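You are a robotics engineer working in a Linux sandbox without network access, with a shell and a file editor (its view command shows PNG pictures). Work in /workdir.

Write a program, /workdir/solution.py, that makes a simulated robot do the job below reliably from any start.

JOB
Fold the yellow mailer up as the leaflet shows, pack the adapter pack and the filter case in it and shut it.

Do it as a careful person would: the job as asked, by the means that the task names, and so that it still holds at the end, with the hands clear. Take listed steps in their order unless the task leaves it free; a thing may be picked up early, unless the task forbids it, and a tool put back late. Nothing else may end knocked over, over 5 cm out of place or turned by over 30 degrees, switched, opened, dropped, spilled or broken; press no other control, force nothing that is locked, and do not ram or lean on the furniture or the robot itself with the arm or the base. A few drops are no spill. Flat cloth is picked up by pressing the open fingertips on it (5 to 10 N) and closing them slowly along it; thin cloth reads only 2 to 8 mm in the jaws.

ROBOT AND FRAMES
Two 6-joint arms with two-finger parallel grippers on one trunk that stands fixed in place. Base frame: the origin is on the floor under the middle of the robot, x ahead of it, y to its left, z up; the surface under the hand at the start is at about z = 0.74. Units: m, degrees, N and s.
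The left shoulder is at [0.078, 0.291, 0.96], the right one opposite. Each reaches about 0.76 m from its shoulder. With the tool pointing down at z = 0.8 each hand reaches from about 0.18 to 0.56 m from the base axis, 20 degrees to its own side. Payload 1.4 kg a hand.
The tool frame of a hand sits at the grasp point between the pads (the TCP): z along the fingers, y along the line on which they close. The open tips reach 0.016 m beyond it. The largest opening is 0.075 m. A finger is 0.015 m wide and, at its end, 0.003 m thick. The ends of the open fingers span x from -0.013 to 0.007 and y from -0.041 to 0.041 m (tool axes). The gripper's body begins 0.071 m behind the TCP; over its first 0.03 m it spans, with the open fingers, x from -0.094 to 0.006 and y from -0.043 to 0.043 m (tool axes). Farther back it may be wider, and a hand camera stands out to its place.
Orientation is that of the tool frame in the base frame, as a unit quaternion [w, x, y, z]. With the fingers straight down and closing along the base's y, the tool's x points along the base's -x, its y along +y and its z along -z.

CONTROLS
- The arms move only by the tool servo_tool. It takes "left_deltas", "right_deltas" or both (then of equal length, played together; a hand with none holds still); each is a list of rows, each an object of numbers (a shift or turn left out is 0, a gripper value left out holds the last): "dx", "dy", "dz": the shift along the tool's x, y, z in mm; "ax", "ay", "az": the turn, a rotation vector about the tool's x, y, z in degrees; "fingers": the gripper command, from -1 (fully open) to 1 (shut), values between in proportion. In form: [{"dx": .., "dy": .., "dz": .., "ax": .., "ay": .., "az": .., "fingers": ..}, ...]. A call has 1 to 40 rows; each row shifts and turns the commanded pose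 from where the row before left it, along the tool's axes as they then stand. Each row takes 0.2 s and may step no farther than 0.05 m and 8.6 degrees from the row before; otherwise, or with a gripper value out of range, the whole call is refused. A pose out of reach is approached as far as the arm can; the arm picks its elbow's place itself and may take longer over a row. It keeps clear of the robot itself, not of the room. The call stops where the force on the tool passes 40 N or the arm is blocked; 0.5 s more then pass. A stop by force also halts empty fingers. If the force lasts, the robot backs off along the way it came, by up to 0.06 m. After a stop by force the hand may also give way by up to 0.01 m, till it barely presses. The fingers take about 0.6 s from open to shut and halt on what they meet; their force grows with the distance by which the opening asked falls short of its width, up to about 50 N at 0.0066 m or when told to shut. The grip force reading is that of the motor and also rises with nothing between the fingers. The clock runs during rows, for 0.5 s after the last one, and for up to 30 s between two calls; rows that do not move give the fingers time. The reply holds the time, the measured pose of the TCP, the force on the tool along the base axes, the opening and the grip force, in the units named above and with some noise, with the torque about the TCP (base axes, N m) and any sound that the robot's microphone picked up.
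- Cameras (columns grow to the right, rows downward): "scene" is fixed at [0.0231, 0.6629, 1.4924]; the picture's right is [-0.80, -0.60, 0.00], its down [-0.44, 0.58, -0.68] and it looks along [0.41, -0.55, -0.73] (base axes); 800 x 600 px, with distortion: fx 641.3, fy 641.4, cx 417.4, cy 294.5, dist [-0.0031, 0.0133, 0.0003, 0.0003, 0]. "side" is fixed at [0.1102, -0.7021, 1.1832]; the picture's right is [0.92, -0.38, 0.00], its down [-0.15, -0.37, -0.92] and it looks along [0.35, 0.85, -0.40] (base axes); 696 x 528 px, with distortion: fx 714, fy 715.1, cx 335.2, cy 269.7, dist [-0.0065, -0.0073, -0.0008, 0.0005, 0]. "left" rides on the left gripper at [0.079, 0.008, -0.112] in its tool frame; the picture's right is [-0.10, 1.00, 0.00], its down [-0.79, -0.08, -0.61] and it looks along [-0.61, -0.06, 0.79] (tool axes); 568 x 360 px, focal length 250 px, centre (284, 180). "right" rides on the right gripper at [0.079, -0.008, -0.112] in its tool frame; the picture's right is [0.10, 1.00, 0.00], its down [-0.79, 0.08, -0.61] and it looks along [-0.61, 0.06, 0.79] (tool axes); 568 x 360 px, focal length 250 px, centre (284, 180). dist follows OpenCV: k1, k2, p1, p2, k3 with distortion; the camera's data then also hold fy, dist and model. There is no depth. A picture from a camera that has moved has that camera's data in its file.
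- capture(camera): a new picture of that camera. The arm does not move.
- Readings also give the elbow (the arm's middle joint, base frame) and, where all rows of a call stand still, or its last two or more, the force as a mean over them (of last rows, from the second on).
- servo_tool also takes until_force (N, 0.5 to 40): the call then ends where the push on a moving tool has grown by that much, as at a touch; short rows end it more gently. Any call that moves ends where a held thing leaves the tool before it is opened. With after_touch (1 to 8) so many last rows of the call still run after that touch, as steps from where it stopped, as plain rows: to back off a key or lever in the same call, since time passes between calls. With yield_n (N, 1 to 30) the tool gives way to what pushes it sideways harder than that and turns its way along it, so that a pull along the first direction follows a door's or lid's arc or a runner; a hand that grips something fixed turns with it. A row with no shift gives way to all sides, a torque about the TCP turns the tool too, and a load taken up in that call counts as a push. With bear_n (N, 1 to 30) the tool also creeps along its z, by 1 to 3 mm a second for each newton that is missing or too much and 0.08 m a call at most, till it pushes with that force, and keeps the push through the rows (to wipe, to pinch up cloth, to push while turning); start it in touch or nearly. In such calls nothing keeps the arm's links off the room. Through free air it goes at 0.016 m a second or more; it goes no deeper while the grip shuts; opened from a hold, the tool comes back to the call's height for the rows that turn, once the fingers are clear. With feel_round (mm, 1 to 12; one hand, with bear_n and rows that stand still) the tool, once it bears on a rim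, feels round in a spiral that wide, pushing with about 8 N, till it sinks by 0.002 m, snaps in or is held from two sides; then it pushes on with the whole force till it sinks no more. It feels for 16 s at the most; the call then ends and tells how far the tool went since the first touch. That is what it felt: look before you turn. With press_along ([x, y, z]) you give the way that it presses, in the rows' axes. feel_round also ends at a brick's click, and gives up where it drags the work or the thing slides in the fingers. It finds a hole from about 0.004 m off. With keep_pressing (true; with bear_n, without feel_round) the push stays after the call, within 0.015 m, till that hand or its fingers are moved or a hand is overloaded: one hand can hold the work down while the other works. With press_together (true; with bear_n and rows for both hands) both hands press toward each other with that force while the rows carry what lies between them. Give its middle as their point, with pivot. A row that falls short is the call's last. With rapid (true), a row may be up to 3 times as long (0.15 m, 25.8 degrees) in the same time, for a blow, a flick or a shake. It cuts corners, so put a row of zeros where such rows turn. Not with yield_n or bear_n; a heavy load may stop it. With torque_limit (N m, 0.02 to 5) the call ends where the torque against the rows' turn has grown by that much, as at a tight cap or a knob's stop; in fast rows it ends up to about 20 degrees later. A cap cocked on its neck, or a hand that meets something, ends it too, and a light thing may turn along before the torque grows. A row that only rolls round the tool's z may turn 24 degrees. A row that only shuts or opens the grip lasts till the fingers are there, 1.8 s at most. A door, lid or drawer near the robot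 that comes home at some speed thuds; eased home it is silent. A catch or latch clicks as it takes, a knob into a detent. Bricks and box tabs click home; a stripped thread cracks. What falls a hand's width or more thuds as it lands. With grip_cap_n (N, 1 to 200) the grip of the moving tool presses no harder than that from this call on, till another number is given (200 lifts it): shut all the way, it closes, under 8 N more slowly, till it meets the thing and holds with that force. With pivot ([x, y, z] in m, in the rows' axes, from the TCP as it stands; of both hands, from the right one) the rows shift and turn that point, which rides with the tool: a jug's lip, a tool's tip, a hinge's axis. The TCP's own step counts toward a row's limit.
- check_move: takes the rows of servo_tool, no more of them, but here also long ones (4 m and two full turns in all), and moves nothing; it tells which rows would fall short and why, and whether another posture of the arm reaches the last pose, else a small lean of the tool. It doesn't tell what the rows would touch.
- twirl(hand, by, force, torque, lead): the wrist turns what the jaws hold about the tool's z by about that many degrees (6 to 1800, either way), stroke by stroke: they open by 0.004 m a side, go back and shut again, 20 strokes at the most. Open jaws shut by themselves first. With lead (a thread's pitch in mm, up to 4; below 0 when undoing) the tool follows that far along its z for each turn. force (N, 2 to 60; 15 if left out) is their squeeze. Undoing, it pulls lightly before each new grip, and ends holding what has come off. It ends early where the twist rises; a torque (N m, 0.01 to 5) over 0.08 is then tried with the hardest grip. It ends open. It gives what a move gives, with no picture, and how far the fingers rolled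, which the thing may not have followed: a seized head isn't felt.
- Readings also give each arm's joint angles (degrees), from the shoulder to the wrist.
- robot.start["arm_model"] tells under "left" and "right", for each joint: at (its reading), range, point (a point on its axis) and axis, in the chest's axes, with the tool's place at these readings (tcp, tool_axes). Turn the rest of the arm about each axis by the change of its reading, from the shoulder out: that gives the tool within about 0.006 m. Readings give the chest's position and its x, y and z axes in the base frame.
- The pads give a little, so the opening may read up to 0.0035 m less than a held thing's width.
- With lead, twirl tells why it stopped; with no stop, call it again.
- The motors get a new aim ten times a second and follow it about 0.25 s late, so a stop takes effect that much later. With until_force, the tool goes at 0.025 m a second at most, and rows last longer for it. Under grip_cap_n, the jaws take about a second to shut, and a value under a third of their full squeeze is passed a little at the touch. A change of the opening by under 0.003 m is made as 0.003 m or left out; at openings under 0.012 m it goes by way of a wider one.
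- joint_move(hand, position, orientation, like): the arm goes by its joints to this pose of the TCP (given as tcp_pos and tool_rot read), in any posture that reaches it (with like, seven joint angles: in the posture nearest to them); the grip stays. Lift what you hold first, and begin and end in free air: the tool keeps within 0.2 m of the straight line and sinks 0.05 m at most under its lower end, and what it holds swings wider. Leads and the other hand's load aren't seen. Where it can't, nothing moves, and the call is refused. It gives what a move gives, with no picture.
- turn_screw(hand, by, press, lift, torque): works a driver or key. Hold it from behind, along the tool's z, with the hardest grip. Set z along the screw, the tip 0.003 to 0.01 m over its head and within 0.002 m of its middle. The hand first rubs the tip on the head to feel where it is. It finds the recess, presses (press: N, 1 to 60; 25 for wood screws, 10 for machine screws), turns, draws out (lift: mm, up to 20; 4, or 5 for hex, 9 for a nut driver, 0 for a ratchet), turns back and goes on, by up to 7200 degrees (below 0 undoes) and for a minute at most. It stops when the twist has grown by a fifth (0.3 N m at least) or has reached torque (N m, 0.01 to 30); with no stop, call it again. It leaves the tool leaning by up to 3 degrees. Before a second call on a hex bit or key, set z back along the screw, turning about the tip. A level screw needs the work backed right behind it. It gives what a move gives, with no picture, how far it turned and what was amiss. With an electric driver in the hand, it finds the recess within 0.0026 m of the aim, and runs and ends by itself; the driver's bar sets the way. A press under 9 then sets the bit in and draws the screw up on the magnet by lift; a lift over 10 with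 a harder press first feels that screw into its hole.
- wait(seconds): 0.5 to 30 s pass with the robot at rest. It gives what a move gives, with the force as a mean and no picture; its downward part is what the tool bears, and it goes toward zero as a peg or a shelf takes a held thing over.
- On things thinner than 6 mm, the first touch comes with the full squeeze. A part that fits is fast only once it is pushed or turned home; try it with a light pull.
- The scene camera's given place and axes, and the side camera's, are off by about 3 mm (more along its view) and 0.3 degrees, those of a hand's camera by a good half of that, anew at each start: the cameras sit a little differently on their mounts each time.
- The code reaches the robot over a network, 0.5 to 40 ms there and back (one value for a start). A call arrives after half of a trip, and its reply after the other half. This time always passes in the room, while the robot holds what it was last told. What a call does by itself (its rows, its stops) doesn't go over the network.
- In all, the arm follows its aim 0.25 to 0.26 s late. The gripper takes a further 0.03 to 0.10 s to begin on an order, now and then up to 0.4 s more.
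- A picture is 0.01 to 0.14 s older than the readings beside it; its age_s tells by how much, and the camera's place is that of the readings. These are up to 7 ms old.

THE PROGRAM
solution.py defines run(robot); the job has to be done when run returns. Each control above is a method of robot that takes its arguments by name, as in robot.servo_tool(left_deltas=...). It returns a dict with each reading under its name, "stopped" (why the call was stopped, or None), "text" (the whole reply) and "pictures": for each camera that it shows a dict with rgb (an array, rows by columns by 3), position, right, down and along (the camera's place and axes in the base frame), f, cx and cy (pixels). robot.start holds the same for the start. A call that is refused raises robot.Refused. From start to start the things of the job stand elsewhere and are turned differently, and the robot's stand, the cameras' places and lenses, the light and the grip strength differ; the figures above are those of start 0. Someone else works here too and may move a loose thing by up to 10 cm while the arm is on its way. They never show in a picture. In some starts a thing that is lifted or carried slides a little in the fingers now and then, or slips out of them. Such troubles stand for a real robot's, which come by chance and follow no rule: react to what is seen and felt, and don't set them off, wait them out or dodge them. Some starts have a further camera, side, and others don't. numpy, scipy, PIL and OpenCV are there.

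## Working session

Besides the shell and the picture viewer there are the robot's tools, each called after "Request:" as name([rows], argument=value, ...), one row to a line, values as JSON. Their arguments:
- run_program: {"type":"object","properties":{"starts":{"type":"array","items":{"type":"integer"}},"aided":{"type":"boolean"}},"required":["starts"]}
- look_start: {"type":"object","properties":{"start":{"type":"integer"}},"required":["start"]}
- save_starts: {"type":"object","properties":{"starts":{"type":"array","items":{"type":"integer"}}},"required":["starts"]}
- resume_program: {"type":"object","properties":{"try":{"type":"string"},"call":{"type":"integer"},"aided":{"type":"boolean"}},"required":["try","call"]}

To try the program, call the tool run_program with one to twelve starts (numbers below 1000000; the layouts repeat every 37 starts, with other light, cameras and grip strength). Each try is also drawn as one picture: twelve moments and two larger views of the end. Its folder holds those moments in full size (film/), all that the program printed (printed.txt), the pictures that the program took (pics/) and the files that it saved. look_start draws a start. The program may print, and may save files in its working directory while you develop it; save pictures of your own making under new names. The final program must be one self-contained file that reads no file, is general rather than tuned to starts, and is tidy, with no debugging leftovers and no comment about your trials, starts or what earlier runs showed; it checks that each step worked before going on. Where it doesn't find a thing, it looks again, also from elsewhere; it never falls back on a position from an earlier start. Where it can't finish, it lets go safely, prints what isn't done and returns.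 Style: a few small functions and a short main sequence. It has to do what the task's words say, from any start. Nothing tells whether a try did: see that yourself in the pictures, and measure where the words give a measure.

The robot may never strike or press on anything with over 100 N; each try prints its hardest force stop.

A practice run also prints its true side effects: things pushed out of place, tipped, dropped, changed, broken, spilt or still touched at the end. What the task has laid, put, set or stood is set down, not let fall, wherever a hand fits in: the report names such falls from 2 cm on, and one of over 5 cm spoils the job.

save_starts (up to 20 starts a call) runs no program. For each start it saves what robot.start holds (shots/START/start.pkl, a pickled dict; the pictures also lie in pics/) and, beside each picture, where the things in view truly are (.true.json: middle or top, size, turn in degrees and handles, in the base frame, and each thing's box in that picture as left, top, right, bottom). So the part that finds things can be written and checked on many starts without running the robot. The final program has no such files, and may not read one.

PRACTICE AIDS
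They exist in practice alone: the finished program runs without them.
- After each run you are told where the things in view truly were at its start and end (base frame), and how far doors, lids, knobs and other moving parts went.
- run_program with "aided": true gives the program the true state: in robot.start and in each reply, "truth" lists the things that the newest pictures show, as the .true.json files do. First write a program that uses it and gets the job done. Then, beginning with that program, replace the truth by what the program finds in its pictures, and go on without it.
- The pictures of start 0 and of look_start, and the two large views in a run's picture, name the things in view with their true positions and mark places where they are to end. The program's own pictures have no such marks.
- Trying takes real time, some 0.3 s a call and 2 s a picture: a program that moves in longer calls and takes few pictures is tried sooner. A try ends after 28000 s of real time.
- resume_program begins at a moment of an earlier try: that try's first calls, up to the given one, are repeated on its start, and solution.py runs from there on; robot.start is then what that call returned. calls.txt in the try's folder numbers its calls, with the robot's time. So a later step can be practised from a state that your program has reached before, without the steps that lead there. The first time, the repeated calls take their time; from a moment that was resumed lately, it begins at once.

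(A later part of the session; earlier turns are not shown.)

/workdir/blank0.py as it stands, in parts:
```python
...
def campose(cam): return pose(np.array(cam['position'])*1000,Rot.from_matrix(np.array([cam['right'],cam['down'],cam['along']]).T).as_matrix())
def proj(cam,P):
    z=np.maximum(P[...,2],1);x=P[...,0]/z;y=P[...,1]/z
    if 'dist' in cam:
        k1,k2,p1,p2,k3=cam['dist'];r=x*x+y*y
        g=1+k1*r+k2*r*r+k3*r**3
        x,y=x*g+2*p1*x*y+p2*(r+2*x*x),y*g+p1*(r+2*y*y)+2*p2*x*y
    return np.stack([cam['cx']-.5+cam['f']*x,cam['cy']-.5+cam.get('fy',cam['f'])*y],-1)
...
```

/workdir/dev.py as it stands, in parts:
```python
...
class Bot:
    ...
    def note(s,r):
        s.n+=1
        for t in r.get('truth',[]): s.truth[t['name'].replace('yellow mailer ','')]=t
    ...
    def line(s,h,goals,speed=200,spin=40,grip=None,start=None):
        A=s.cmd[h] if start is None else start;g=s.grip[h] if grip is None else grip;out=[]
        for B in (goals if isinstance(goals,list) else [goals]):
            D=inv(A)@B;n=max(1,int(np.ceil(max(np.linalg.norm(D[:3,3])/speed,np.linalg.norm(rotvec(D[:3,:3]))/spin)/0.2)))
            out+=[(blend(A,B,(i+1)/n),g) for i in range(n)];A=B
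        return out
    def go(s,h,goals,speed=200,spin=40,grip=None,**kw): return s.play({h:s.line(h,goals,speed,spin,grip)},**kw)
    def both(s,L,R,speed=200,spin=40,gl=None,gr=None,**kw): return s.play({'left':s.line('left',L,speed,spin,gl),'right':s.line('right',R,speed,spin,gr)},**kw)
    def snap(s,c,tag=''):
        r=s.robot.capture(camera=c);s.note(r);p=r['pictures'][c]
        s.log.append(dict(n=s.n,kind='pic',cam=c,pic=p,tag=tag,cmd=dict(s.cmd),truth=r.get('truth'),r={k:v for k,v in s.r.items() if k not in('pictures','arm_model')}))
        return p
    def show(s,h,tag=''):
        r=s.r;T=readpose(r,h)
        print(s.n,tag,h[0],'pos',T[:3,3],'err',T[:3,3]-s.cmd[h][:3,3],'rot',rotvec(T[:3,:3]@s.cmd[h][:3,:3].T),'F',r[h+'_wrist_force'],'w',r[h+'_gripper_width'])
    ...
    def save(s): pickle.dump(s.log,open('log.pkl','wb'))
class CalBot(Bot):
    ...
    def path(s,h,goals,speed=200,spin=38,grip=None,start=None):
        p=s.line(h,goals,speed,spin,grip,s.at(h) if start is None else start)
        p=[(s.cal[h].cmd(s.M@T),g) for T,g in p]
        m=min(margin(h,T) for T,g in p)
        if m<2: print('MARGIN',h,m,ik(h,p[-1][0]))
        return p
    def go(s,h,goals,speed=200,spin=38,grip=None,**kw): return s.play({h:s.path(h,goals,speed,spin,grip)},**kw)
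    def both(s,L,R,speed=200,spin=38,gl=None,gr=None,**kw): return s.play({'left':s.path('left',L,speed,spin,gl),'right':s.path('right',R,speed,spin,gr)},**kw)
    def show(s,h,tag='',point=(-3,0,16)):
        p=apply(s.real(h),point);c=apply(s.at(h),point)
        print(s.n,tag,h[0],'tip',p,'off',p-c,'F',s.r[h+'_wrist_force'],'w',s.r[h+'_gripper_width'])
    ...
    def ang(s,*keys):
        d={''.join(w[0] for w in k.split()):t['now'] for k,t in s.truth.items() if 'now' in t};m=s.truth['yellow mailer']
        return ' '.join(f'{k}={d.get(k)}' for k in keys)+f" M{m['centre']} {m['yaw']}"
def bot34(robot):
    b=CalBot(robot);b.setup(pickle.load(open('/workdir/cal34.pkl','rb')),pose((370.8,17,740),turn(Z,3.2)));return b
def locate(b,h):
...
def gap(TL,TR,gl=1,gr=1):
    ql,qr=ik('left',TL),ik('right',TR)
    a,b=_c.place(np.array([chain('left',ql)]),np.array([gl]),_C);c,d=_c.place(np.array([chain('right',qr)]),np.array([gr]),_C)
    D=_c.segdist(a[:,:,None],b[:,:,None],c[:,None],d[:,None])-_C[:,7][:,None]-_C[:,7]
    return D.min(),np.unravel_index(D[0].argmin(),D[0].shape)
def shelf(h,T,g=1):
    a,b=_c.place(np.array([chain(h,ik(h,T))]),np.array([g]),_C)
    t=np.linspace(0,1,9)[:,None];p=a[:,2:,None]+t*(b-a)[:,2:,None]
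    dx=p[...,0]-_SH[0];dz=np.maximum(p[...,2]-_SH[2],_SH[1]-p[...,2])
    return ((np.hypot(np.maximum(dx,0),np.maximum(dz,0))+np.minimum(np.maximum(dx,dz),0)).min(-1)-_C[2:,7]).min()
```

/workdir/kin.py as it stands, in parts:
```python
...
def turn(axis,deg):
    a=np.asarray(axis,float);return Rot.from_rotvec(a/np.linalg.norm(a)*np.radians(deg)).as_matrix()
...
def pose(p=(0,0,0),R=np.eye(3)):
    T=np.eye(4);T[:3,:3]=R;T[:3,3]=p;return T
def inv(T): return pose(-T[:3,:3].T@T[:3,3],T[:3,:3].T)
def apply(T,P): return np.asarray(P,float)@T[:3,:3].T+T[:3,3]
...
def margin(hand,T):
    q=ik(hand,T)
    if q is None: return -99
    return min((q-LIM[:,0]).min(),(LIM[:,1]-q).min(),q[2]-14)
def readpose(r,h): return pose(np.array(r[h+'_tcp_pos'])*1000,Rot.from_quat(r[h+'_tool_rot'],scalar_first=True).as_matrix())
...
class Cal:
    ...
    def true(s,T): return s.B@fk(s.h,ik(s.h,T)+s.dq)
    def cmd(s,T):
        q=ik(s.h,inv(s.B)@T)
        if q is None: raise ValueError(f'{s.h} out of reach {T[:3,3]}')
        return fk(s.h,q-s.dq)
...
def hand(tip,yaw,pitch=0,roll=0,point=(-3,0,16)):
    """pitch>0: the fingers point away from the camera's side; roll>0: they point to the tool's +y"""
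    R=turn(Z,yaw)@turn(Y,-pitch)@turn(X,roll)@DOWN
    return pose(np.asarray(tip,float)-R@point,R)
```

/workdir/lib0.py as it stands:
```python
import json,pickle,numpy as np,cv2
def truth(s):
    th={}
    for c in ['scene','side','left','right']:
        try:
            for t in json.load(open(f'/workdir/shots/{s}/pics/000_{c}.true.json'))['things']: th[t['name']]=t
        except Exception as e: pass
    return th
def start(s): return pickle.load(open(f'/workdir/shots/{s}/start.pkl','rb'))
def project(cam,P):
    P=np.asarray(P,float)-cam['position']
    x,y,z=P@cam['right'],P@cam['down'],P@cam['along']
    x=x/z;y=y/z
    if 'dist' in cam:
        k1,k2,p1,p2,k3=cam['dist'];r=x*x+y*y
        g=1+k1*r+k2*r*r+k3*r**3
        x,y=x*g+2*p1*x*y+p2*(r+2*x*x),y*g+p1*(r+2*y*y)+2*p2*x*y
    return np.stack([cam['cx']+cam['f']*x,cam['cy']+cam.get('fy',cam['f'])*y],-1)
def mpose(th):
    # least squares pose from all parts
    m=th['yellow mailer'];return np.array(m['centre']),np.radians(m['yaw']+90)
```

Request:
run_program(starts=[34], aided=true)

```text
start 34: the program ran to its end; ended at 33 s after 19 calls; force stops 0; side effects: mailer is still touched; picture: runs/016_start34/film.png
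truly, at the start (base frame, m): yellow mailer middle [0.371, 0.017, 0.741], turned -87.0 degrees; adapter pack middle [0.537, -0.299, 0.753], turned -126.0 degrees; yellow mailer inside top [0.375, 0.017, 0.743], turned -87.0 degrees; filter case middle [0.463, -0.247, 0.752], turned -126.0 degrees; yellow mailer front wall middle [0.284, 0.012, 0.741], turned to 0.0 degrees (shut 90.0, open 0.0); yellow mailer left front ear middle [0.279, 0.122, 0.741], turned to -0.0 degrees (shut 90.0, open 0.0); yellow mailer left outer wall middle [0.364, 0.136, 0.741], turned to -0.0 degrees (shut 90.0, open 0.0); yellow mailer right front ear middle [0.291, -0.097, 0.741], turned to -0.0 degrees (shut 90.0, open 0.0); yellow mailer left wall top middle [0.362, 0.17, 0.741], turned to 0.0 degrees (shut 90.0, open 0.0); yellow mailer left inner wall middle [0.36, 0.203, 0.741], turned to 0.0 degrees (shut 90.0, open 0.0); yellow mailer right outer wall middle [0.377, -0.102, 0.741], turned to -0.0 degrees (shut 90.0, open 0.0); yellow mailer back wall middle [0.458, 0.022, 0.741], turned to -0.0 degrees (shut 90.0, open 0.0); yellow mailer left back ear middle [0.45, 0.132, 0.741], turned to 0.0 degrees (shut 90.0, open 0.0); yellow mailer right wall top middle [0.379, -0.135, 0.741], turned to 0.0 degrees (shut 90.0, open 0.0); yellow mailer right back ear middle [0.462, -0.088, 0.741], turned to 0.0 degrees (shut 90.0, open 0.0); yellow mailer right inner wall middle [0.381, -0.169, 0.741], turned to 0.0 degrees (shut 90.0, open 0.0)
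truly, at the end (base frame, m): yellow mailer middle [0.373, 0.015, 0.741], turned -87.0 degrees; adapter pack middle [0.538, -0.301, 0.753], turned -126.0 degrees; yellow mailer inside top [0.377, 0.015, 0.743], turned -87.0 degrees; filter case middle [0.465, -0.248, 0.752], turned -126.0 degrees; yellow mailer right wall top middle [0.38, -0.138, 0.742], turned to 0.0 degrees (shut 90.0, open 0.0); yellow mailer right outer wall middle [0.378, -0.104, 0.742], turned to 0.0 degrees (shut 90.0, open 0.0); yellow mailer right inner wall middle [0.381, -0.171, 0.742], turned to 0.0 degrees (shut 90.0, open 0.0); yellow mailer left outer wall middle [0.367, 0.134, 0.742], turned to 0.0 degrees (shut 90.0, open 0.0); yellow mailer front wall middle [0.286, 0.011, 0.742], turned to 0.0 degrees (shut 90.0, open 0.0); yellow mailer back wall middle [0.46, 0.019, 0.742], turned to 0.0 degrees (shut 90.0, open 0.0); yellow mailer right front ear middle [0.292, -0.099, 0.742], turned to -0.0 degrees (shut 90.0, open 0.0); yellow mailer right back ear middle [0.463, -0.091, 0.742], turned to 0.0 degrees (shut 90.0, open 0.0); yellow mailer left front ear middle [0.282, 0.121, 0.742], turned to 0.0 degrees (shut 90.0, open 0.0); yellow mailer left back ear middle [0.453, 0.129, 0.742], turned to 0.0 degrees (shut 90.0, open 0.0); yellow mailer left wall top middle [0.365, 0.168, 0.742], turned to -0.0 degrees (shut 90.0, open 0.0); yellow mailer left inner wall middle [0.364, 0.201, 0.742], turned to -0.0 degrees (shut 90.0, open 0.0)
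truly, parts that move: yellow mailer front wall turns from 90 (shut) to 0 (open) degrees: 0 at the start, 0 to 0 on the way, 0 at the end; yellow mailer left front ear turns from 90 (shut) to 0 (open) degrees: -0 at the start, -0 to -0 on the way, 0 at the end; yellow mailer left outer wall turns from 90 (shut) to 0 (open) degrees: -0 at the start, -0 to -0 on the way, 0 at the end; yellow mailer right front ear turns from 90 (shut) to 0 (open) degrees: -0 at the start, -0 to -0 on the way, -0 at the end; yellow mailer left wall top turns from 90 (shut) to 0 (open) degrees: 0 at the start, 0 to 0 on the way, -0 at the end; yellow mailer left inner wall turns from 90 (shut) to 0 (open) degrees: 0 at the start, 0 to 0 on the way, -0 at the end; yellow mailer right outer wall turns from 90 (shut) to 0 (open) degrees: -0 at the start, -0 to -0 on the way, 0 at the end; yellow mailer back wall turns from 90 (shut) to 0 (open) degrees: -0 at the start, -0 to 0.1 on the way, 0 at the end
3  l tip [-1.9 18.8  5.1] off [-1.9 -1.2  9.1] F [-9.4, 8.4, 25.8] w 0.0746
4 up r tip [   0.1 -150.7   34.3] off [ 0.1 -0.7 -1.7] F [-3.6, -0.4, -0.3] w 0.0749
row=0.0 rwt=-0.0 riw=-0.0 M[0.371, 0.017, 0.741] -87.0
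5 in r tip [   0.1 -150.5   34.4] off [ 0.1 -0.5 -1.6] F [-0.4, -0.4, -1.0] w 0.0749
row=0.0 rwt=-0.0 riw=-0.0 M[0.371, 0.017, 0.741] -87.0
  back row=0.0 rwt=-0.0 riw=-0.0 M[0.371, 0.017, 0.741] -87.0
7 in r tip [  -0.  -125.3   43.8] off [-0.  -0.3 -1.2] F [4.7, 0.9, -1.3] w 0.0749
row=0.0 rwt=-0.0 riw=-0.0 M[0.371, 0.017, 0.741] -87.0
  back row=0.0 rwt=-0.0 riw=-0.0 M[0.371, 0.017, 0.741] -87.0
9 in r tip [  -1.  -104.7   50.6] off [-1.   0.3  0.6] F [-1.6, -0.3, 0.8] w 0.0749
row=0.0 rwt=-0.0 riw=-0.0 M[0.371, 0.016, 0.741] -87.0
  back row=0.0 rwt=-0.0 riw=-0.0 M[0.371, 0.016, 0.741] -87.0
11 in r tip [  0.  -94.1  50.9] off [ 0.  -4.1  0.9] F [-5.2, -5.4, 1.4] w 0.0749
row=0.0 rwt=-0.0 riw=-0.0 M[0.371, 0.016, 0.741] -87.0
  back row=0.0 rwt=-0.0 riw=-0.0 M[0.371, 0.016, 0.741] -87.0
14 in r tip [ -2.6 -93.3  54.6] off [ -2.6 -18.3   6.6] F [4.7, -12.3, 12.4] w 0.0738
row=0.0 rwt=-0.0 riw=-0.0 M[0.371, 0.016, 0.741] -87.0
  back row=0.0 rwt=-0.0 riw=-0.0 M[0.372, 0.016, 0.741] -87.0
16 in r tip [ -4.7 -95.1  54.5] off [ -4.7 -35.1  12.5] F [1.7, -24.3, 22.0] w 0.0731
row=0.0 rwt=-0.0 riw=-0.0 M[0.372, 0.016, 0.741] -87.0
  back row=0.0 rwt=0.0 riw=0.0 M[0.372, 0.015, 0.741] -87.0
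5s row=0.0 rwt=0.0 riw=0.0 M[0.373, 0.015, 0.741] -87.0
```

```bash
cd /workdir; cat > solution.py <<'E'
import sys;sys.path.insert(0,'/workdir')
from dev import *
def run(robot):
    b=bot34(robot);b.snap('scene')
    L=lambda z:hand((0,65,z),-90,35,0)
    P=(-3,-37.5,16)
    R=lambda y,z,lean=20:hand((0,y,z),0,0,lean,P)
    A=('row','rwt','riw')
    b.both([L(120),L(20)],[R(-222,120),R(-222,20)],gl=-1,gr=-1)
    b.both(L(0),R(-222,-4),speed=40);b.show('left');b.show('right','down',P)
    b.go('right',[R(-203,-3)],speed=50);b.show('right','push',P)
    b.go('right',[R(-203,3)],speed=15);b.show('right','up',P);print(b.ang(*A))
    b.go('right',[R(-200,25),R(-180,28),R(-150,36)],speed=50);b.show('right','up',P);print(b.ang(*A))
    if b.truth['right outer wall']['now']<5: b.save();return
    for y,z,lean in[(-150,36,20),(-125,45,20),(-105,50,15),(-90,50,10),(-75,48,10),(-60,42,10)]:
        if not b.go('right',R(y,z,lean),speed=80): break
        b.show('right','in',P);print(b.ang(*A))
        if y==-90:b.snap('side')
        b.go('right',R(-175,30),speed=80);print('  back',b.ang(*A))
    b.r=robot.wait(seconds=5);b.note(b.r);print('5s',b.ang(*A))
    b.snap('side')
    b.save()
E
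```

```text
(no output)
```

Request:
run_program(starts=[34], aided=true)

```text
start 34: the program ran to its end; ended at 10 s after 6 calls; force stops 0; side effects: mailer is still touched; mailer right inner is still touched; picture: runs/017_start34/film.png
truly, at the start (base frame, m): yellow mailer middle [0.371, 0.017, 0.741], turned -87.0 degrees; adapter pack middle [0.537, -0.299, 0.753], turned -126.0 degrees; yellow mailer inside top [0.375, 0.017, 0.743], turned -87.0 degrees; filter case middle [0.463, -0.247, 0.752], turned -126.0 degrees; yellow mailer front wall middle [0.284, 0.012, 0.741], turned to 0.0 degrees (shut 90.0, open 0.0); yellow mailer left front ear middle [0.279, 0.122, 0.741], turned to -0.0 degrees (shut 90.0, open 0.0); yellow mailer left outer wall middle [0.364, 0.136, 0.741], turned to -0.0 degrees (shut 90.0, open 0.0); yellow mailer right front ear middle [0.291, -0.097, 0.741], turned to -0.0 degrees (shut 90.0, open 0.0); yellow mailer left wall top middle [0.362, 0.17, 0.741], turned to 0.0 degrees (shut 90.0, open 0.0); yellow mailer left inner wall middle [0.36, 0.203, 0.741], turned to 0.0 degrees (shut 90.0, open 0.0); yellow mailer right outer wall middle [0.377, -0.102, 0.741], turned to -0.0 degrees (shut 90.0, open 0.0); yellow mailer back wall middle [0.458, 0.022, 0.741], turned to -0.0 degrees (shut 90.0, open 0.0); yellow mailer left back ear middle [0.45, 0.132, 0.741], turned to 0.0 degrees (shut 90.0, open 0.0); yellow mailer right wall top middle [0.379, -0.135, 0.741], turned to 0.0 degrees (shut 90.0, open 0.0); yellow mailer right back ear middle [0.462, -0.088, 0.741], turned to 0.0 degrees (shut 90.0, open 0.0); yellow mailer right inner wall middle [0.381, -0.169, 0.741], turned to 0.0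 degrees (shut 90.0, open 0.0)
truly, at the end (base frame, m): yellow mailer middle [0.371, 0.017, 0.741], turned -87.0 degrees; adapter pack middle [0.537, -0.299, 0.753], turned -126.0 degrees; yellow mailer inside top [0.375, 0.017, 0.743], turned -87.0 degrees; filter case middle [0.463, -0.247, 0.752], turned -126.0 degrees; yellow mailer right inner wall middle [0.381, -0.163, 0.761], turned to 24.3 degrees (shut 90.0, open 0.0); yellow mailer left outer wall middle [0.364, 0.136, 0.741], turned to 0.0 degrees (shut 90.0, open 0.0); yellow mailer right wall top middle [0.379, -0.136, 0.742], turned to 12.4 degrees (shut 90.0, open 0.0); yellow mailer right outer wall middle [0.377, -0.102, 0.741], turned to -0.1 degrees (shut 90.0, open 0.0); yellow mailer left wall top middle [0.362, 0.17, 0.742], turned to -0.0 degrees (shut 90.0, open 0.0); yellow mailer left front ear middle [0.279, 0.122, 0.742], turned to 0.0 degrees (shut 90.0, open 0.0); yellow mailer left back ear middle [0.45, 0.131, 0.742], turned to 0.0 degrees (shut 90.0, open 0.0); yellow mailer left inner wall middle [0.361, 0.203, 0.742], turned to -0.0 degrees (shut 90.0, open 0.0); yellow mailer right front ear middle [0.291, -0.097, 0.742], turned to -0.0 degrees (shut 90.0, open 0.0); yellow mailer front wall middle [0.284, 0.012, 0.742], turned to 0.0 degrees (shut 90.0, open 0.0); yellow mailer back wall middle [0.458, 0.022, 0.741], turned to 0.0 degrees (shut 90.0, open 0.0); yellow mailer right back ear middle [0.462, -0.088, 0.742], turned to -0.0 degrees (shut 90.0, open 0.0)
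truly, parts that move: yellow mailer front wall turns from 90 (shut) to 0 (open) degrees: 0 at the start, 0 to 0 on the way, 0 at the end; yellow mailer left front ear turns from 90 (shut) to 0 (open) degrees: -0 at the start, -0 to -0 on the way, 0 at the end; yellow mailer left outer wall turns from 90 (shut) to 0 (open) degrees: -0 at the start, -0 to -0 on the way, 0 at the end; yellow mailer right front ear turns from 90 (shut) to 0 (open) degrees: -0 at the start, -0 to -0 on the way, -0 at the end; yellow mailer left wall top turns from 90 (shut) to 0 (open) degrees: 0 at the start, 0 to 0 on the way, -0 at the end; yellow mailer left inner wall turns from 90 (shut) to 0 (open) degrees: 0 at the start, 0 to 0 on the way, -0 at the end; yellow mailer right outer wall turns from 90 (shut) to 0 (open) degrees: -0 at the start, -0.1 to 0.1 on the way, -0.1 at the end; yellow mailer back wall turns from 90 (shut) to 0 (open) degrees: -0 at the start, -0 to -0 on the way, 0 at the end
3  l tip [-1.7 63.5  5.7] off [-1.7 -1.5  5.7] F [-6.5, 6.1, 19.8] w 0.0749
3 down r tip [   1.5 -222.5   -1.9] off [ 1.5 -0.5  2.1] F [-0.4, -0.4, 8.8] w 0.0749
4 push r tip [   0.8 -219.3   -2. ] off [  0.8 -16.3   1. ] F [4.7, -6.6, 10.9] w 0.0749
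5 up r tip [   0.2 -213.    -0.7] off [  0.2 -10.   -3.7] F [0.8, -2.3, -1.3] w 0.0749
row=0.1 rwt=-0.0 riw=-0.0 M[0.371, 0.017, 0.741] -87.0
6 up r tip [  -0.7 -196.8   34.5] off [ -0.7 -46.8  -1.5] F [1.7, -15.6, 8.1] w 0.0749
row=-0.1 rwt=12.4 riw=24.3 M[0.371, 0.017, 0.741] -87.0
```

```bash
cd /workdir; cat > solution.py <<'E'
import sys;sys.path.insert(0,'/workdir')
from dev import *
def run(robot):
    b=bot34(robot);b.snap('scene')
    R=lambda z:hand((10,-60,z),90,35,0)
    P=(-3,-37.5,16)
    L=lambda x,z,lean=15:hand((x,40,z),-90,20,lean,P)
    arc=lambda a,r,lean=15:L(-56.5-r*np.cos(np.radians(a)),r*np.sin(np.radians(a)),lean)
    b.both([L(-123,120),L(-123,20)],[R(120),R(20)],gl=-1,gr=-1)
    b.both(L(-123,-3),R(0),speed=40);b.show('right');b.show('left','down',P)
    b.go('left',[L(-103,-2)],speed=50);b.show('left','push',P)
    b.go('left',[L(-103,5)],speed=15);b.show('left','up',P);print(b.ang('fw'))
    for a in (15,30,45):
        b.go('left',arc(a,47),speed=40);b.show('left',a,P);print(b.ang('fw'))
    if b.truth['front wall']['now']<15: b.save();return
    for x,z,lean in[(-80,40,15),(-58,42,10),(-45,42,10),(-30,38,10),(-18,28,10),(-10,15,10)]:
        if not b.go('left',L(x,z,lean),speed=80): break
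        b.show('left','in',P);print(b.ang('fw'))
        b.go('left',[L(x-15,45),L(-115,40)],speed=100);print('  back',b.ang('fw'))
    b.r=robot.wait(seconds=5);b.note(b.r);print('5s',b.ang('fw'))
    b.snap('side')
    b.save()
E
```

```text
(no output)
```

Request:
run_program(starts=[34], aided=true)

```text
start 34: the program ran to its end; ended at 10 s after 8 calls; force stops 0; side effects: mailer is still touched; picture: runs/018_start34/film.png
truly, at the start (base frame, m): yellow mailer middle [0.371, 0.017, 0.741], turned -87.0 degrees; adapter pack middle [0.537, -0.299, 0.753], turned -126.0 degrees; yellow mailer inside top [0.375, 0.017, 0.743], turned -87.0 degrees; filter case middle [0.463, -0.247, 0.752], turned -126.0 degrees; yellow mailer front wall middle [0.284, 0.012, 0.741], turned to 0.0 degrees (shut 90.0, open 0.0); yellow mailer left front ear middle [0.279, 0.122, 0.741], turned to -0.0 degrees (shut 90.0, open 0.0); yellow mailer left outer wall middle [0.364, 0.136, 0.741], turned to -0.0 degrees (shut 90.0, open 0.0); yellow mailer right front ear middle [0.291, -0.097, 0.741], turned to -0.0 degrees (shut 90.0, open 0.0); yellow mailer left wall top middle [0.362, 0.17, 0.741], turned to 0.0 degrees (shut 90.0, open 0.0); yellow mailer left inner wall middle [0.36, 0.203, 0.741], turned to 0.0 degrees (shut 90.0, open 0.0); yellow mailer right outer wall middle [0.377, -0.102, 0.741], turned to -0.0 degrees (shut 90.0, open 0.0); yellow mailer back wall middle [0.458, 0.022, 0.741], turned to -0.0 degrees (shut 90.0, open 0.0); yellow mailer left back ear middle [0.45, 0.132, 0.741], turned to 0.0 degrees (shut 90.0, open 0.0); yellow mailer right wall top middle [0.379, -0.135, 0.741], turned to 0.0 degrees (shut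 90.0, open 0.0); yellow mailer right back ear middle [0.462, -0.088, 0.741], turned to 0.0 degrees (shut 90.0, open 0.0); yellow mailer right inner wall middle [0.381, -0.169, 0.741], turned to 0.0 degrees (shut 90.0, open 0.0)
truly, at the end (base frame, m): yellow mailer middle [0.372, 0.019, 0.741], turned -87.0 degrees; adapter pack middle [0.537, -0.299, 0.753], turned -126.0 degrees; yellow mailer inside top [0.376, 0.019, 0.743], turned -87.0 degrees; filter case middle [0.463, -0.247, 0.752], turned -126.0 degrees; yellow mailer right outer wall middle [0.378, -0.1, 0.741], turned to 0.0 degrees (shut 90.0, open 0.0); yellow mailer front wall middle [0.286, 0.015, 0.742], turned to 0.0 degrees (shut 90.0, open 0.0); yellow mailer right wall top middle [0.379, -0.134, 0.742], turned to -0.0 degrees (shut 90.0, open 0.0); yellow mailer left front ear middle [0.282, 0.124, 0.742], turned to 0.0 degrees (shut 90.0, open 0.0); yellow mailer right back ear middle [0.463, -0.087, 0.742], turned to 0.0 degrees (shut 90.0, open 0.0); yellow mailer right front ear middle [0.292, -0.095, 0.742], turned to 0.0 degrees (shut 90.0, open 0.0); yellow mailer left outer wall middle [0.367, 0.137, 0.742], turned to 0.0 degrees (shut 90.0, open 0.0); yellow mailer back wall middle [0.459, 0.023, 0.741], turned to 0.0 degrees (shut 90.0, open 0.0); yellow mailer right inner wall middle [0.381, -0.167, 0.742], turned to -0.0 degrees (shut 90.0, open 0.0); yellow mailer left wall top middle [0.365, 0.171, 0.742], turned to 0.0 degrees (shut 90.0, open 0.0); yellow mailer left inner wall middle [0.364, 0.205, 0.742], turned to 0.0 degrees (shut 90.0, open 0.0); yellow mailer right lid wing middle [0.55, -0.073, 0.742], turned to 0.0 degrees (shut 90.0, open 0.0)
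truly, parts that move: yellow mailer front wall turns from 90 (shut) to 0 (open) degrees: 0 at the start, 0 to 0 on the way, 0 at the end; yellow mailer left front ear turns from 90 (shut) to 0 (open) degrees: -0 at the start, -0 to -0 on the way, 0 at the end; yellow mailer left outer wall turns from 90 (shut) to 0 (open) degrees: -0 at the start, -0 to -0 on the way, 0 at the end; yellow mailer right front ear turns from 90 (shut) to 0 (open) degrees: -0 at the start, -0 to -0 on the way, 0 at the end; yellow mailer left wall top turns from 90 (shut) to 0 (open) degrees: 0 at the start, 0 to 0 on the way, 0 at the end; yellow mailer left inner wall turns from 90 (shut) to 0 (open) degrees: 0 at the start, 0 to 0 on the way, 0 at the end; yellow mailer right outer wall turns from 90 (shut) to 0 (open) degrees: -0 at the start, -0 to -0 on the way, 0 at the end; yellow mailer back wall turns from 90 (shut) to 0 (open) degrees: -0 at the start, -0 to -0 on the way, 0 at the end
3  r tip [ 10.3 -59.8   4.6] off [0.3 0.2 4.6] F [0.2, -3.4, 15.1] w 0.0749
3 down l tip [-123.8   40.9    1.3] off [-0.8  0.9  4.3] F [-5.5, 6.4, 27.9] w 0.0746
4 push l tip [-121.7   41.3    1.3] off [-18.7   1.3   3.3] F [-7.9, 5.6, 28.8] w 0.0749
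5 up l tip [-115.3   41.5    3.1] off [-12.3   1.5  -1.9] F [-1.6, -0.4, 0.5] w 0.0749
fw=0.0 M[0.371, 0.018, 0.741] -87.0
6 15 l tip [-106.2   40.8   10.6] off [-4.3  0.8 -1.6] F [-0.3, -0.4, -2.1] w 0.0749
fw=0.0 M[0.372, 0.019, 0.741] -87.0
7 30 l tip [-98.4  39.9  22.1] off [-1.2 -0.1 -1.4] F [-0.2, 0.2, -1.8] w 0.0749
fw=0.0 M[0.372, 0.019, 0.741] -87.0
8 45 l tip [-89.   41.   32.4] off [ 0.7  1.  -0.9] F [-1.0, -0.5, -2.2] w 0.0749
fw=0.0 M[0.372, 0.019, 0.741] -87.0
```

```bash
cd /workdir; cat > solution.py <<'E'
import sys;sys.path.insert(0,'/workdir')
from dev import *
def run(robot):
    b=bot34(robot);b.snap('scene')
    R=lambda z:hand((10,-75,z),90,35,0)
    P=(-3,-37.5,16)
    L=lambda x,z,lean=10:hand((x,60,z),-90,0,lean,P)
    arc=lambda a,r,lean=10:L(-56.5-r*np.cos(np.radians(a)),r*np.sin(np.radians(a)),lean)
    b.both([L(-123,120),L(-123,20)],[R(120),R(20)],gl=-1,gr=-1)
    b.both(L(-123,-3),R(-1),speed=40);b.show('right');b.show('left','down',P)
    b.go('left',[L(-103,-2)],speed=50);b.show('left','push',P)
    b.go('left',[L(-103,5)],speed=15);b.show('left','up',P);print(b.ang('fw'))
    for a in (15,30,45):
        b.go('left',arc(a,47),speed=40);b.show('left',a,P);print(b.ang('fw'))
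    if b.truth['front wall']['now']<15: b.save();return
    for x,z,lean in[(-80,40,10),(-58,42,10),(-45,42,10),(-30,38,10),(-18,28,10),(-10,15,10)]:
        if not b.go('left',L(x,z,lean),speed=80): break
        b.show('left','in',P);print(b.ang('fw'))
        b.go('left',[L(x-15,45),L(-115,40)],speed=100);print('  back',b.ang('fw'))
    b.r=robot.wait(seconds=5);b.note(b.r);print('5s',b.ang('fw'))
    b.snap('side')
    b.save()
E
```

```text
(no output)
```

Request:
run_program(starts=[34], aided=true)

```text
start 34: the program ran to its end; ended at 12 s after 8 calls; force stops 0; side effects: mailer is still touched; picture: runs/019_start34/film.png
truly, at the start (base frame, m): yellow mailer middle [0.371, 0.017, 0.741], turned -87.0 degrees; adapter pack middle [0.537, -0.299, 0.753], turned -126.0 degrees; yellow mailer inside top [0.375, 0.017, 0.743], turned -87.0 degrees; filter case middle [0.463, -0.247, 0.752], turned -126.0 degrees; yellow mailer front wall middle [0.284, 0.012, 0.741], turned to 0.0 degrees (shut 90.0, open 0.0); yellow mailer left front ear middle [0.279, 0.122, 0.741], turned to -0.0 degrees (shut 90.0, open 0.0); yellow mailer left outer wall middle [0.364, 0.136, 0.741], turned to -0.0 degrees (shut 90.0, open 0.0); yellow mailer right front ear middle [0.291, -0.097, 0.741], turned to -0.0 degrees (shut 90.0, open 0.0); yellow mailer left wall top middle [0.362, 0.17, 0.741], turned to 0.0 degrees (shut 90.0, open 0.0); yellow mailer left inner wall middle [0.36, 0.203, 0.741], turned to 0.0 degrees (shut 90.0, open 0.0); yellow mailer right outer wall middle [0.377, -0.102, 0.741], turned to -0.0 degrees (shut 90.0, open 0.0); yellow mailer back wall middle [0.458, 0.022, 0.741], turned to -0.0 degrees (shut 90.0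, open 0.0); yellow mailer left back ear middle [0.45, 0.132, 0.741], turned to 0.0 degrees (shut 90.0, open 0.0); yellow mailer right wall top middle [0.379, -0.135, 0.741], turned to 0.0 degrees (shut 90.0, open 0.0); yellow mailer right back ear middle [0.462, -0.088, 0.741], turned to 0.0 degrees (shut 90.0, open 0.0); yellow mailer right inner wall middle [0.381, -0.169, 0.741], turned to 0.0 degrees (shut 90.0, open 0.0)
truly, at the end (base frame, m): yellow mailer middle [0.374, 0.021, 0.742], turned -88.0 degrees; adapter pack middle [0.537, -0.299, 0.753], turned -126.0 degrees; yellow mailer inside top [0.378, 0.021, 0.743], turned -88.0 degrees; filter case middle [0.463, -0.247, 0.752], turned -126.0 degrees; yellow mailer right outer wall middle [0.378, -0.098, 0.742], turned to 0.9 degrees (shut 90.0, open 0.0); yellow mailer right wall top middle [0.38, -0.132, 0.742], turned to 0.0 degrees (shut 90.0, open 0.0); yellow mailer right back ear middle [0.464, -0.086, 0.742], turned to 1.0 degrees (shut 90.0, open 0.0); yellow mailer left front ear middle [0.284, 0.127, 0.743], turned to -0.0 degrees (shut 90.0, open 0.0); yellow mailer front wall middle [0.287, 0.017, 0.742], turned to 0.9 degrees (shut 90.0, open 0.0); yellow mailer right inner wall middle [0.381, -0.165, 0.743], turned to 0.0 degrees (shut 90.0, open 0.0); yellow mailer right front ear middle [0.292, -0.092, 0.742], turned to 1.0 degrees (shut 90.0, open 0.0); yellow mailer left outer wall middle [0.37, 0.14, 0.742], turned to -0.4 degrees (shut 90.0, open 0.0); yellow mailer back wall middle [0.461, 0.024, 0.742], turned to 0.3 degrees (shut 90.0, open 0.0); yellow mailer left wall top middle [0.368, 0.173, 0.742], turned to -0.0 degrees (shut 90.0, open 0.0); yellow mailer left inner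 wall middle [0.367, 0.207, 0.742], turned to -0.0 degrees (shut 90.0, open 0.0); yellow mailer right lid wing middle [0.551, -0.072, 0.742], turned to 1.3 degrees (shut 90.0, open 0.0)
truly, parts that move: yellow mailer front wall turns from 90 (shut) to 0 (open) degrees: 0 at the start, 0 to 2.9 on the way, 0.9 at the end; yellow mailer left front ear turns from 90 (shut) to 0 (open) degrees: -0 at the start, -0 to -0 on the way, -0 at the end; yellow mailer left outer wall turns from 90 (shut) to 0 (open) degrees: -0 at the start, -0.4 to -0 on the way, -0.4 at the end; yellow mailer right front ear turns from 90 (shut) to 0 (open) degrees: -0 at the start, -0 to 2.8 on the way, 1 at the end; yellow mailer left wall top turns from 90 (shut) to 0 (open) degrees: 0 at the start, 0 to 0 on the way, -0 at the end; yellow mailer left inner wall turns from 90 (shut) to 0 (open) degrees: 0 at the start, 0 to 0 on the way, -0 at the end; yellow mailer right outer wall turns from 90 (shut) to 0 (open) degrees: -0 at the start, -0 to 3.3 on the way, 0.9 at the end; yellow mailer back wall turns from 90 (shut) to 0 (open) degrees: -0 at the start, -0 to 0.3 on the way, 0.3 at the end
STOP 2 stopped in row 14 (left hand): the arm was blocked (arm near the other arm); the commanded pose is now the measured one ['left hand out of reach, approached as far as the arm can: row 14 (row 14: the arm would meet the other arm; short by 0.012 m and 0.0 degrees)', 'right hand out of reach, approached as far as the arm can: row 14 (row 14: the arm would meet the other arm; short by 0.021 m and 4.0 degrees)']
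3  r tip [  9.6 -77.2   4.4] off [-0.4 -2.2  5.4] F [-5.9, -7.5, 18.1] w 0.0749
3 down l tip [-123.    59.6   -0.6] off [-0.  -0.4  2.4] F [-0.6, -0.4, 2.3] w 0.0749
4 push l tip [-113.7   61.9   -0.5] off [-10.7   1.9   1.5] F [-4.4, 3.5, 0.7] w 0.0749
5 up l tip [-113.    62.3    4. ] off [-10.    2.3  -1. ] F [-2.4, 0.3, -2.4] w 0.0749
fw=1.5 M[0.373, 0.02, 0.743] -88.0
6 15 l tip [-111.7   62.8   11.6] off [-9.9  2.8 -0.6] F [-3.2, -0.4, -4.2] w 0.0749
fw=2.9 M[0.373, 0.02, 0.746] -88.0
7 30 l tip [-99.2  60.1  22.9] off [-2.   0.1 -0.6] F [-0.4, -0.3, -0.9] w 0.0749
fw=0.9 M[0.374, 0.021, 0.742] -88.0
8 45 l tip [-90.3  58.9  33.1] off [-0.5 -1.1 -0.1] F [-1.3, -1.0, -1.3] w 0.0749
fw=0.9 M[0.374, 0.021, 0.742] -88.0
```

```bash
cd /workdir; python -c "
import lib0,numpy as np
s=lib0.start(34)
for c in ('side','scene'):
    p=s['pictures'][c];print({k:np.round(v,3) for k,v in p.items() if k in('position','along','right','f')})
"
```

```text
{'position': array([0.109, 1.012, 1.171]), 'right': array([-0.952, -0.305,  0.   ]), 'along': array([ 0.293, -0.916, -0.273]), 'f': np.float64(714.0)}
{'position': array([ 0.206, -0.699,  1.612]), 'right': array([ 0.953, -0.303,  0.   ]), 'along': array([ 0.201,  0.631, -0.75 ]), 'f': np.float64(836.5)}
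```

```bash
cd /workdir; cat > solution.py <<'E'
import sys;sys.path.insert(0,'/workdir')
from dev import *
def run(robot):
    b=Bot(robot)
    for yaw,g in[(18,-1),(108,-1),(108,1),(-42,0)]:
        b.go('left',[hand((260,640,960),yaw)]*3,grip=g,spin=42);b.snap('side')
    b.save()
E
```

```text
(no output)
```

Request:
run_program(starts=[34])

```text
start 34: the program ran to its end; ended at 13 s after 8 calls; force stops 0; side effects: none; picture: runs/020_start34/film.png
truly, at the start (base frame, m): yellow mailer middle [0.371, 0.017, 0.741], turned -87.0 degrees; adapter pack middle [0.537, -0.299, 0.753], turned -126.0 degrees; yellow mailer inside top [0.375, 0.017, 0.743], turned -87.0 degrees; filter case middle [0.463, -0.247, 0.752], turned -126.0 degrees; yellow mailer front wall middle [0.284, 0.012, 0.741], turned to 0.0 degrees (shut 90.0, open 0.0); yellow mailer left front ear middle [0.279, 0.122, 0.741], turned to -0.0 degrees (shut 90.0, open 0.0); yellow mailer left outer wall middle [0.364, 0.136, 0.741], turned to -0.0 degrees (shut 90.0, open 0.0); yellow mailer right front ear middle [0.291, -0.097, 0.741], turned to -0.0 degrees (shut 90.0, open 0.0); yellow mailer left wall top middle [0.362, 0.17, 0.741], turned to 0.0 degrees (shut 90.0, open 0.0); yellow mailer left inner wall middle [0.36, 0.203, 0.741], turned to 0.0 degrees (shut 90.0, open 0.0); yellow mailer right outer wall middle [0.377, -0.102, 0.741], turned to -0.0 degrees (shut 90.0, open 0.0); yellow mailer back wall middle [0.458, 0.022, 0.741], turned to -0.0 degrees (shut 90.0, open 0.0); yellow mailer left back ear middle [0.45, 0.132, 0.741], turned to 0.0 degrees (shut 90.0, open 0.0); yellow mailer right wall top middle [0.379, -0.135, 0.741], turned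 to 0.0 degrees (shut 90.0, open 0.0); yellow mailer right back ear middle [0.462, -0.088, 0.741], turned to 0.0 degrees (shut 90.0, open 0.0); yellow mailer right inner wall middle [0.381, -0.169, 0.741], turned to 0.0 degrees (shut 90.0, open 0.0)
truly, at the end (base frame, m): yellow mailer middle [0.371, 0.017, 0.741], turned -87.0 degrees; adapter pack middle [0.537, -0.299, 0.753], turned -126.0 degrees; yellow mailer inside top [0.375, 0.017, 0.743], turned -87.0 degrees; filter case middle [0.463, -0.247, 0.752], turned -126.0 degrees; teal t-shirt middle [0.619, -0.532, 0.79], its own corners (two of the hem, then the upper outer ends) [[0.576, -0.63, 0.746], [0.594, -0.598, 0.745], [0.659, -0.629, 0.775], [0.644, -0.628, 0.748]], the middle of its top edge [0.64, -0.473, 0.823], 12% lying open; washing basket middle [0.625, -0.528, 0.775], turned 180.0 degrees; goods tray middle [0.5, -0.273, 0.746], turned -126.0 degrees
truly, parts that move: yellow mailer front wall turns from 90 (shut) to 0 (open) degrees: 0 at the start, 0 to 0 on the way, 0 at the end; yellow mailer left front ear turns from 90 (shut) to 0 (open) degrees: -0 at the start, -0 to -0 on the way, -0 at the end; yellow mailer left outer wall turns from 90 (shut) to 0 (open) degrees: -0 at the start, -0 to -0 on the way, -0 at the end; yellow mailer right front ear turns from 90 (shut) to 0 (open) degrees: -0 at the start, -0 to -0 on the way, -0 at the end; yellow mailer left wall top turns from 90 (shut) to 0 (open) degrees: 0 at the start, 0 to 0 on the way, 0 at the end; yellow mailer left inner wall turns from 90 (shut) to 0 (open) degrees: 0 at the start, 0 to 0 on the way, 0 at the end; yellow mailer right outer wall turns from 90 (shut) to 0 (open) degrees: -0 at the start, -0 to -0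 on the way, -0 at the end; yellow mailer back wall turns from 90 (shut) to 0 (open) degrees: -0 at the start, -0 to -0 on the way, -0 at the end
```

```bash
cd /workdir; cat > gv.py <<'E'
import pickle,cv2,numpy as np,blank0,glob
from kin import *
L=pickle.load(open(sorted(glob.glob('runs/*/log.pkl'))[-1],'rb'));V=pickle.load(open('cal34.pkl','rb'));c=Cal('left',V['left'])
out=[]
for e in L:
    if e['kind']!='pic':continue
    cam=e['pic'];T=c.true(readpose(e['r'],'left'));C=inv(blank0.campose(cam))@T
    v=-inv(C)[:3,3];ax=[1,0,0] if abs(v[1])>abs(v[0]) else [0,1,0]
    u,w=np.meshgrid(np.arange(-130,130,.6),np.arange(-250,30,.6))
    P=u[...,None]*np.array(ax,float)+w[...,None]*Z+(np.array([0,37.5*np.sign(-v[1]),0]) if ax[0] else np.array([0,0,0]))
    q=blank0.proj(cam,apply(C,P)).astype(np.float32)
    im=cv2.remap(cam['rgb'][...,::-1].copy(),q[...,0],q[...,1],cv2.INTER_CUBIC);im=(255*(im/255.)**.55).astype(np.uint8)
    for k in range(-120,130,40): cv2.line(im,(int((k+130)/.6),0),(int((k+130)/.6),8),(0,0,255));cv2.putText(im,str(k),(int((k+130)/.6)-10,20),0,.35,(0,0,255))
    for k in range(-240,30,40): cv2.line(im,(0,int((k+250)/.6)),(8,int((k+250)/.6)),(0,0,255));cv2.putText(im,str(k),(10,int((k+250)/.6)+4),0,.35,(0,0,255))
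    out.append(im);print(v)
cv2.imwrite('v/a.png',np.hstack(out))
E
python gv.py
```

```text
[   0.49330863 -393.93661935  174.01935779]
[395.94361951 -10.9319773  173.35927336]
[395.85131362  -9.90323195 173.31978981]
[-342.08163689 -192.39269601  174.6241295 ]
```

View /workdir/v/a.png

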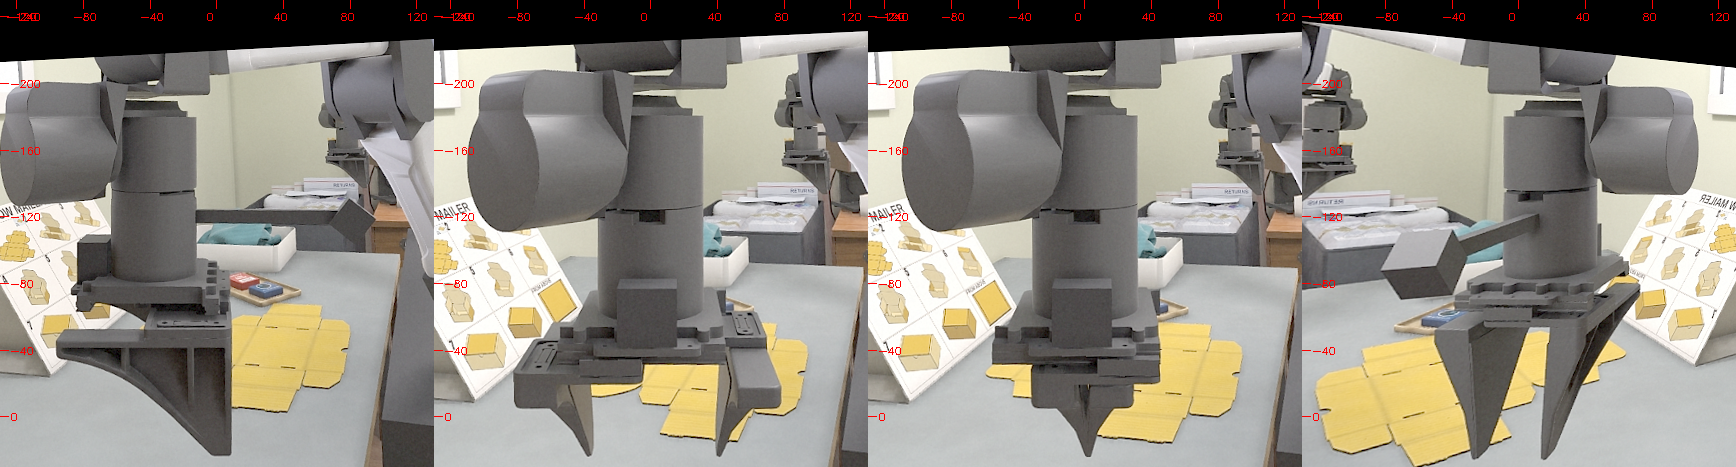

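```bash
cd /workdir; cat > geo.py <<'E'
import numpy as np
from kin import *
from scipy.spatial.distance import cdist
PZ=[16,0,-16,-32,-48,-51,-71];PX=[-1,-13,-27,-45,-80,-95,-95];PT=[1.8,3.5,8,15,22,25,25]
def finger(step=7):
    P=[]
    for z in np.r_[16:-16:-4,-16:-72:-5]:
        x0=np.interp(-z,-np.array(PZ),PX);t=np.interp(-z,-np.array(PZ),PT)
        for x in np.linspace(x0,7,max(2,int((7-x0)/step)+1)): P+=[(x,0,z),(x,t,z)]
    return np.array(P)
FING=finger()
def boxpts(lo,hi,step=12):
    g=[np.linspace(a,b,max(2,int((b-a)/step)+1)) for a,b in zip(lo,hi)];P=np.stack(np.meshgrid(*g),-1).reshape(-1,3)
    return P[((P==lo)|(P==hi)).any(1)]
a=np.linspace(0,2*np.pi,12,endpoint=False)
BODY=np.vstack([boxpts((-94,-43,-87),(6,43,-71)),boxpts((-92,-17,-110),(-70,17,-87)),[(-44+29*np.cos(t),29*np.sin(t),z) for t in a for z in range(-100,-190,-15)],
  boxpts((-15,-6,-124),(60,6,-114)),apply(pose((79,0,-115),turn(Y,-38)),boxpts((-14,-24,-14),(14,24,14)))])
def cloud(g):
    w=(1-g)/2*37.5
    return np.vstack([FING+[0,w,0],(FING+[0,w,0])*[1,-1,1],BODY])
def ggap(TL,TR,gl,gr): return cdist(apply(TL,cloud(gl)),apply(TR,cloud(gr))).min()
def low(T,g): 
    P=apply(T,cloud(g));return P[P[:,2].argmin()]
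E
cat >> dev.py <<'E'
import geo
def clear(b,TL,TR,gl,gr):
    L=b.cal['left'].cmd(b.M@TL);R=b.cal['right'].cmd(b.M@TR)
    return dict(grip=round(geo.ggap(TL,TR,gl,gr)),arm=round(gap(L,R,gl,gr)[0]),shelf=(round(shelf('left',L,gl)),round(shelf('right',R,gr))),lim=(round(margin('left',L)),round(margin('right',R))))
class Fake:
    def __init__(s,n=34):
        import lib0;s.start=lib0.start(n)
def tip(p,yaw,pitch=0,roll=0,y=0): return hand(p,yaw,pitch,roll,(3,y,16))
E
python - <<'E'
from dev import *
b=bot34(Fake())
for ry,rp in[(90,35),(90,55),(110,55),(70,55),(130,55)]:
  for lx in (-118,-60,-20):
    print(ry,rp,lx,clear(b,tip((lx,60,0 if lx<-100 else 40),-90,0,15,-12),tip((-30,-20,3),ry,rp),.35,1))
E
```

```text
90 35 -118 {'grip': 16, 'arm': 11, 'shelf': (45, 136), 'lim': (52, 57)}
90 35 -60 {'grip': 1, 'arm': -21, 'shelf': (101, 136), 'lim': (56, 57)}
90 35 -20 {'grip': 1, 'arm': -39, 'shelf': (141, 136), 'lim': (54, 57)}
90 55 -118 {'grip': 21, 'arm': 27, 'shelf': (45, 136), 'lim': (52, 42)}
90 55 -60 {'grip': 1, 'arm': 4, 'shelf': (101, 136), 'lim': (56, 42)}
90 55 -20 {'grip': 2, 'arm': 3, 'shelf': (141, 136), 'lim': (54, 42)}
110 55 -118 {'grip': 35, 'arm': 42, 'shelf': (45, 169), 'lim': (52, 34)}
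110 55 -60 {'grip': 2, 'arm': -1, 'shelf': (101, 169), 'lim': (56, 34)}
110 55 -20 {'grip': 2, 'arm': 10, 'shelf': (141, 169), 'lim': (54, 34)}
70 55 -118 {'grip': 6, 'arm': 14, 'shelf': (45, 86), 'lim': (52, 34)}
70 55 -60 {'grip': 2, 'arm': 2, 'shelf': (101, 86), 'lim': (56, 34)}
70 55 -20 {'grip': 2, 'arm': 0, 'shelf': (141, 86), 'lim': (54, 34)}
130 55 -118 {'grip': 42, 'arm': 53, 'shelf': (45, 175), 'lim': (52, 6)}
130 55 -60 {'grip': 3, 'arm': 4, 'shelf': (101, 175), 'lim': (56, 6)}
130 55 -20 {'grip': 2, 'arm': 12, 'shelf': (141, 175), 'lim': (54, 6)}
```

```bash
cd /workdir; cat > solution.py <<'E'
import sys;sys.path.insert(0,'/workdir')
from dev import *
R=lambda z:tip((-25,-30,z),100,52)
G=.3
L=lambda x,z,pitch=0,lean=15:tip((x,65,z),-90,pitch,lean,-13)
arc=lambda a,r,p=0:L(-56.5-r*np.cos(np.radians(a)),r*np.sin(np.radians(a)),p)
P=(3,-13,16)
def run(robot):
    b=bot34(robot);b.snap('scene')
    b.go('right',[R(100),R(20)],grip=1)
    b.go('left',[L(-123,120),L(-123,20)],grip=G)
    b.both(L(-123,-3),R(-1),speed=40);b.show('right','',(3,0,16));b.show('left','down',P)
    b.go('left',[L(-103,-2)],speed=50);b.show('left','push',P)
    b.go('left',[L(-103,5)],speed=15);b.show('left','up',P);print(b.ang('fw'))
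    for a,p in ((15,0),(30,0),(45,15),(60,30)):
        b.go('left',arc(a,47,p),speed=40);b.show('left',a,P);print(b.ang('fw'))
    if b.truth['front wall']['now']<15: b.save();return
    for x,z in[(-80,40),(-58,42),(-45,42),(-30,38),(-18,28),(-10,15)]:
        if not b.go('left',L(x,z,35),speed=80): break
        b.show('left','in',P);print(b.ang('fw'))
        b.go('left',[L(x-15,70,35),L(-125,65,35),L(-125,20,35)],speed=150);print('  back',b.ang('fw'))
    b.r=robot.wait(seconds=5);b.note(b.r);print('5s',b.ang('fw'))
    b.snap('side')
    b.save()
if __name__=='__main__':
    b=bot34(Fake())
    for T in [L(-118,0),arc(30,60),arc(60,60,30),L(-58,42,35),L(-18,28,35),L(-10,15,35)]: print(clear(b,T,R(3),G,1))
E
python solution.py
```

```text
{'grip': 34, 'arm': 38, 'shelf': (45, 158), 'lim': (51, 39)}
{'grip': 19, 'arm': 47, 'shelf': (55, 158), 'lim': (54, 39)}
{'grip': 66, 'arm': 72, 'shelf': (72, 158), 'lim': (31, 39)}
{'grip': 62, 'arm': 73, 'shelf': (100, 158), 'lim': (32, 39)}
{'grip': 47, 'arm': 62, 'shelf': (131, 158), 'lim': (40, 39)}
{'grip': 44, 'arm': 62, 'shelf': (134, 158), 'lim': (41, 39)}
```

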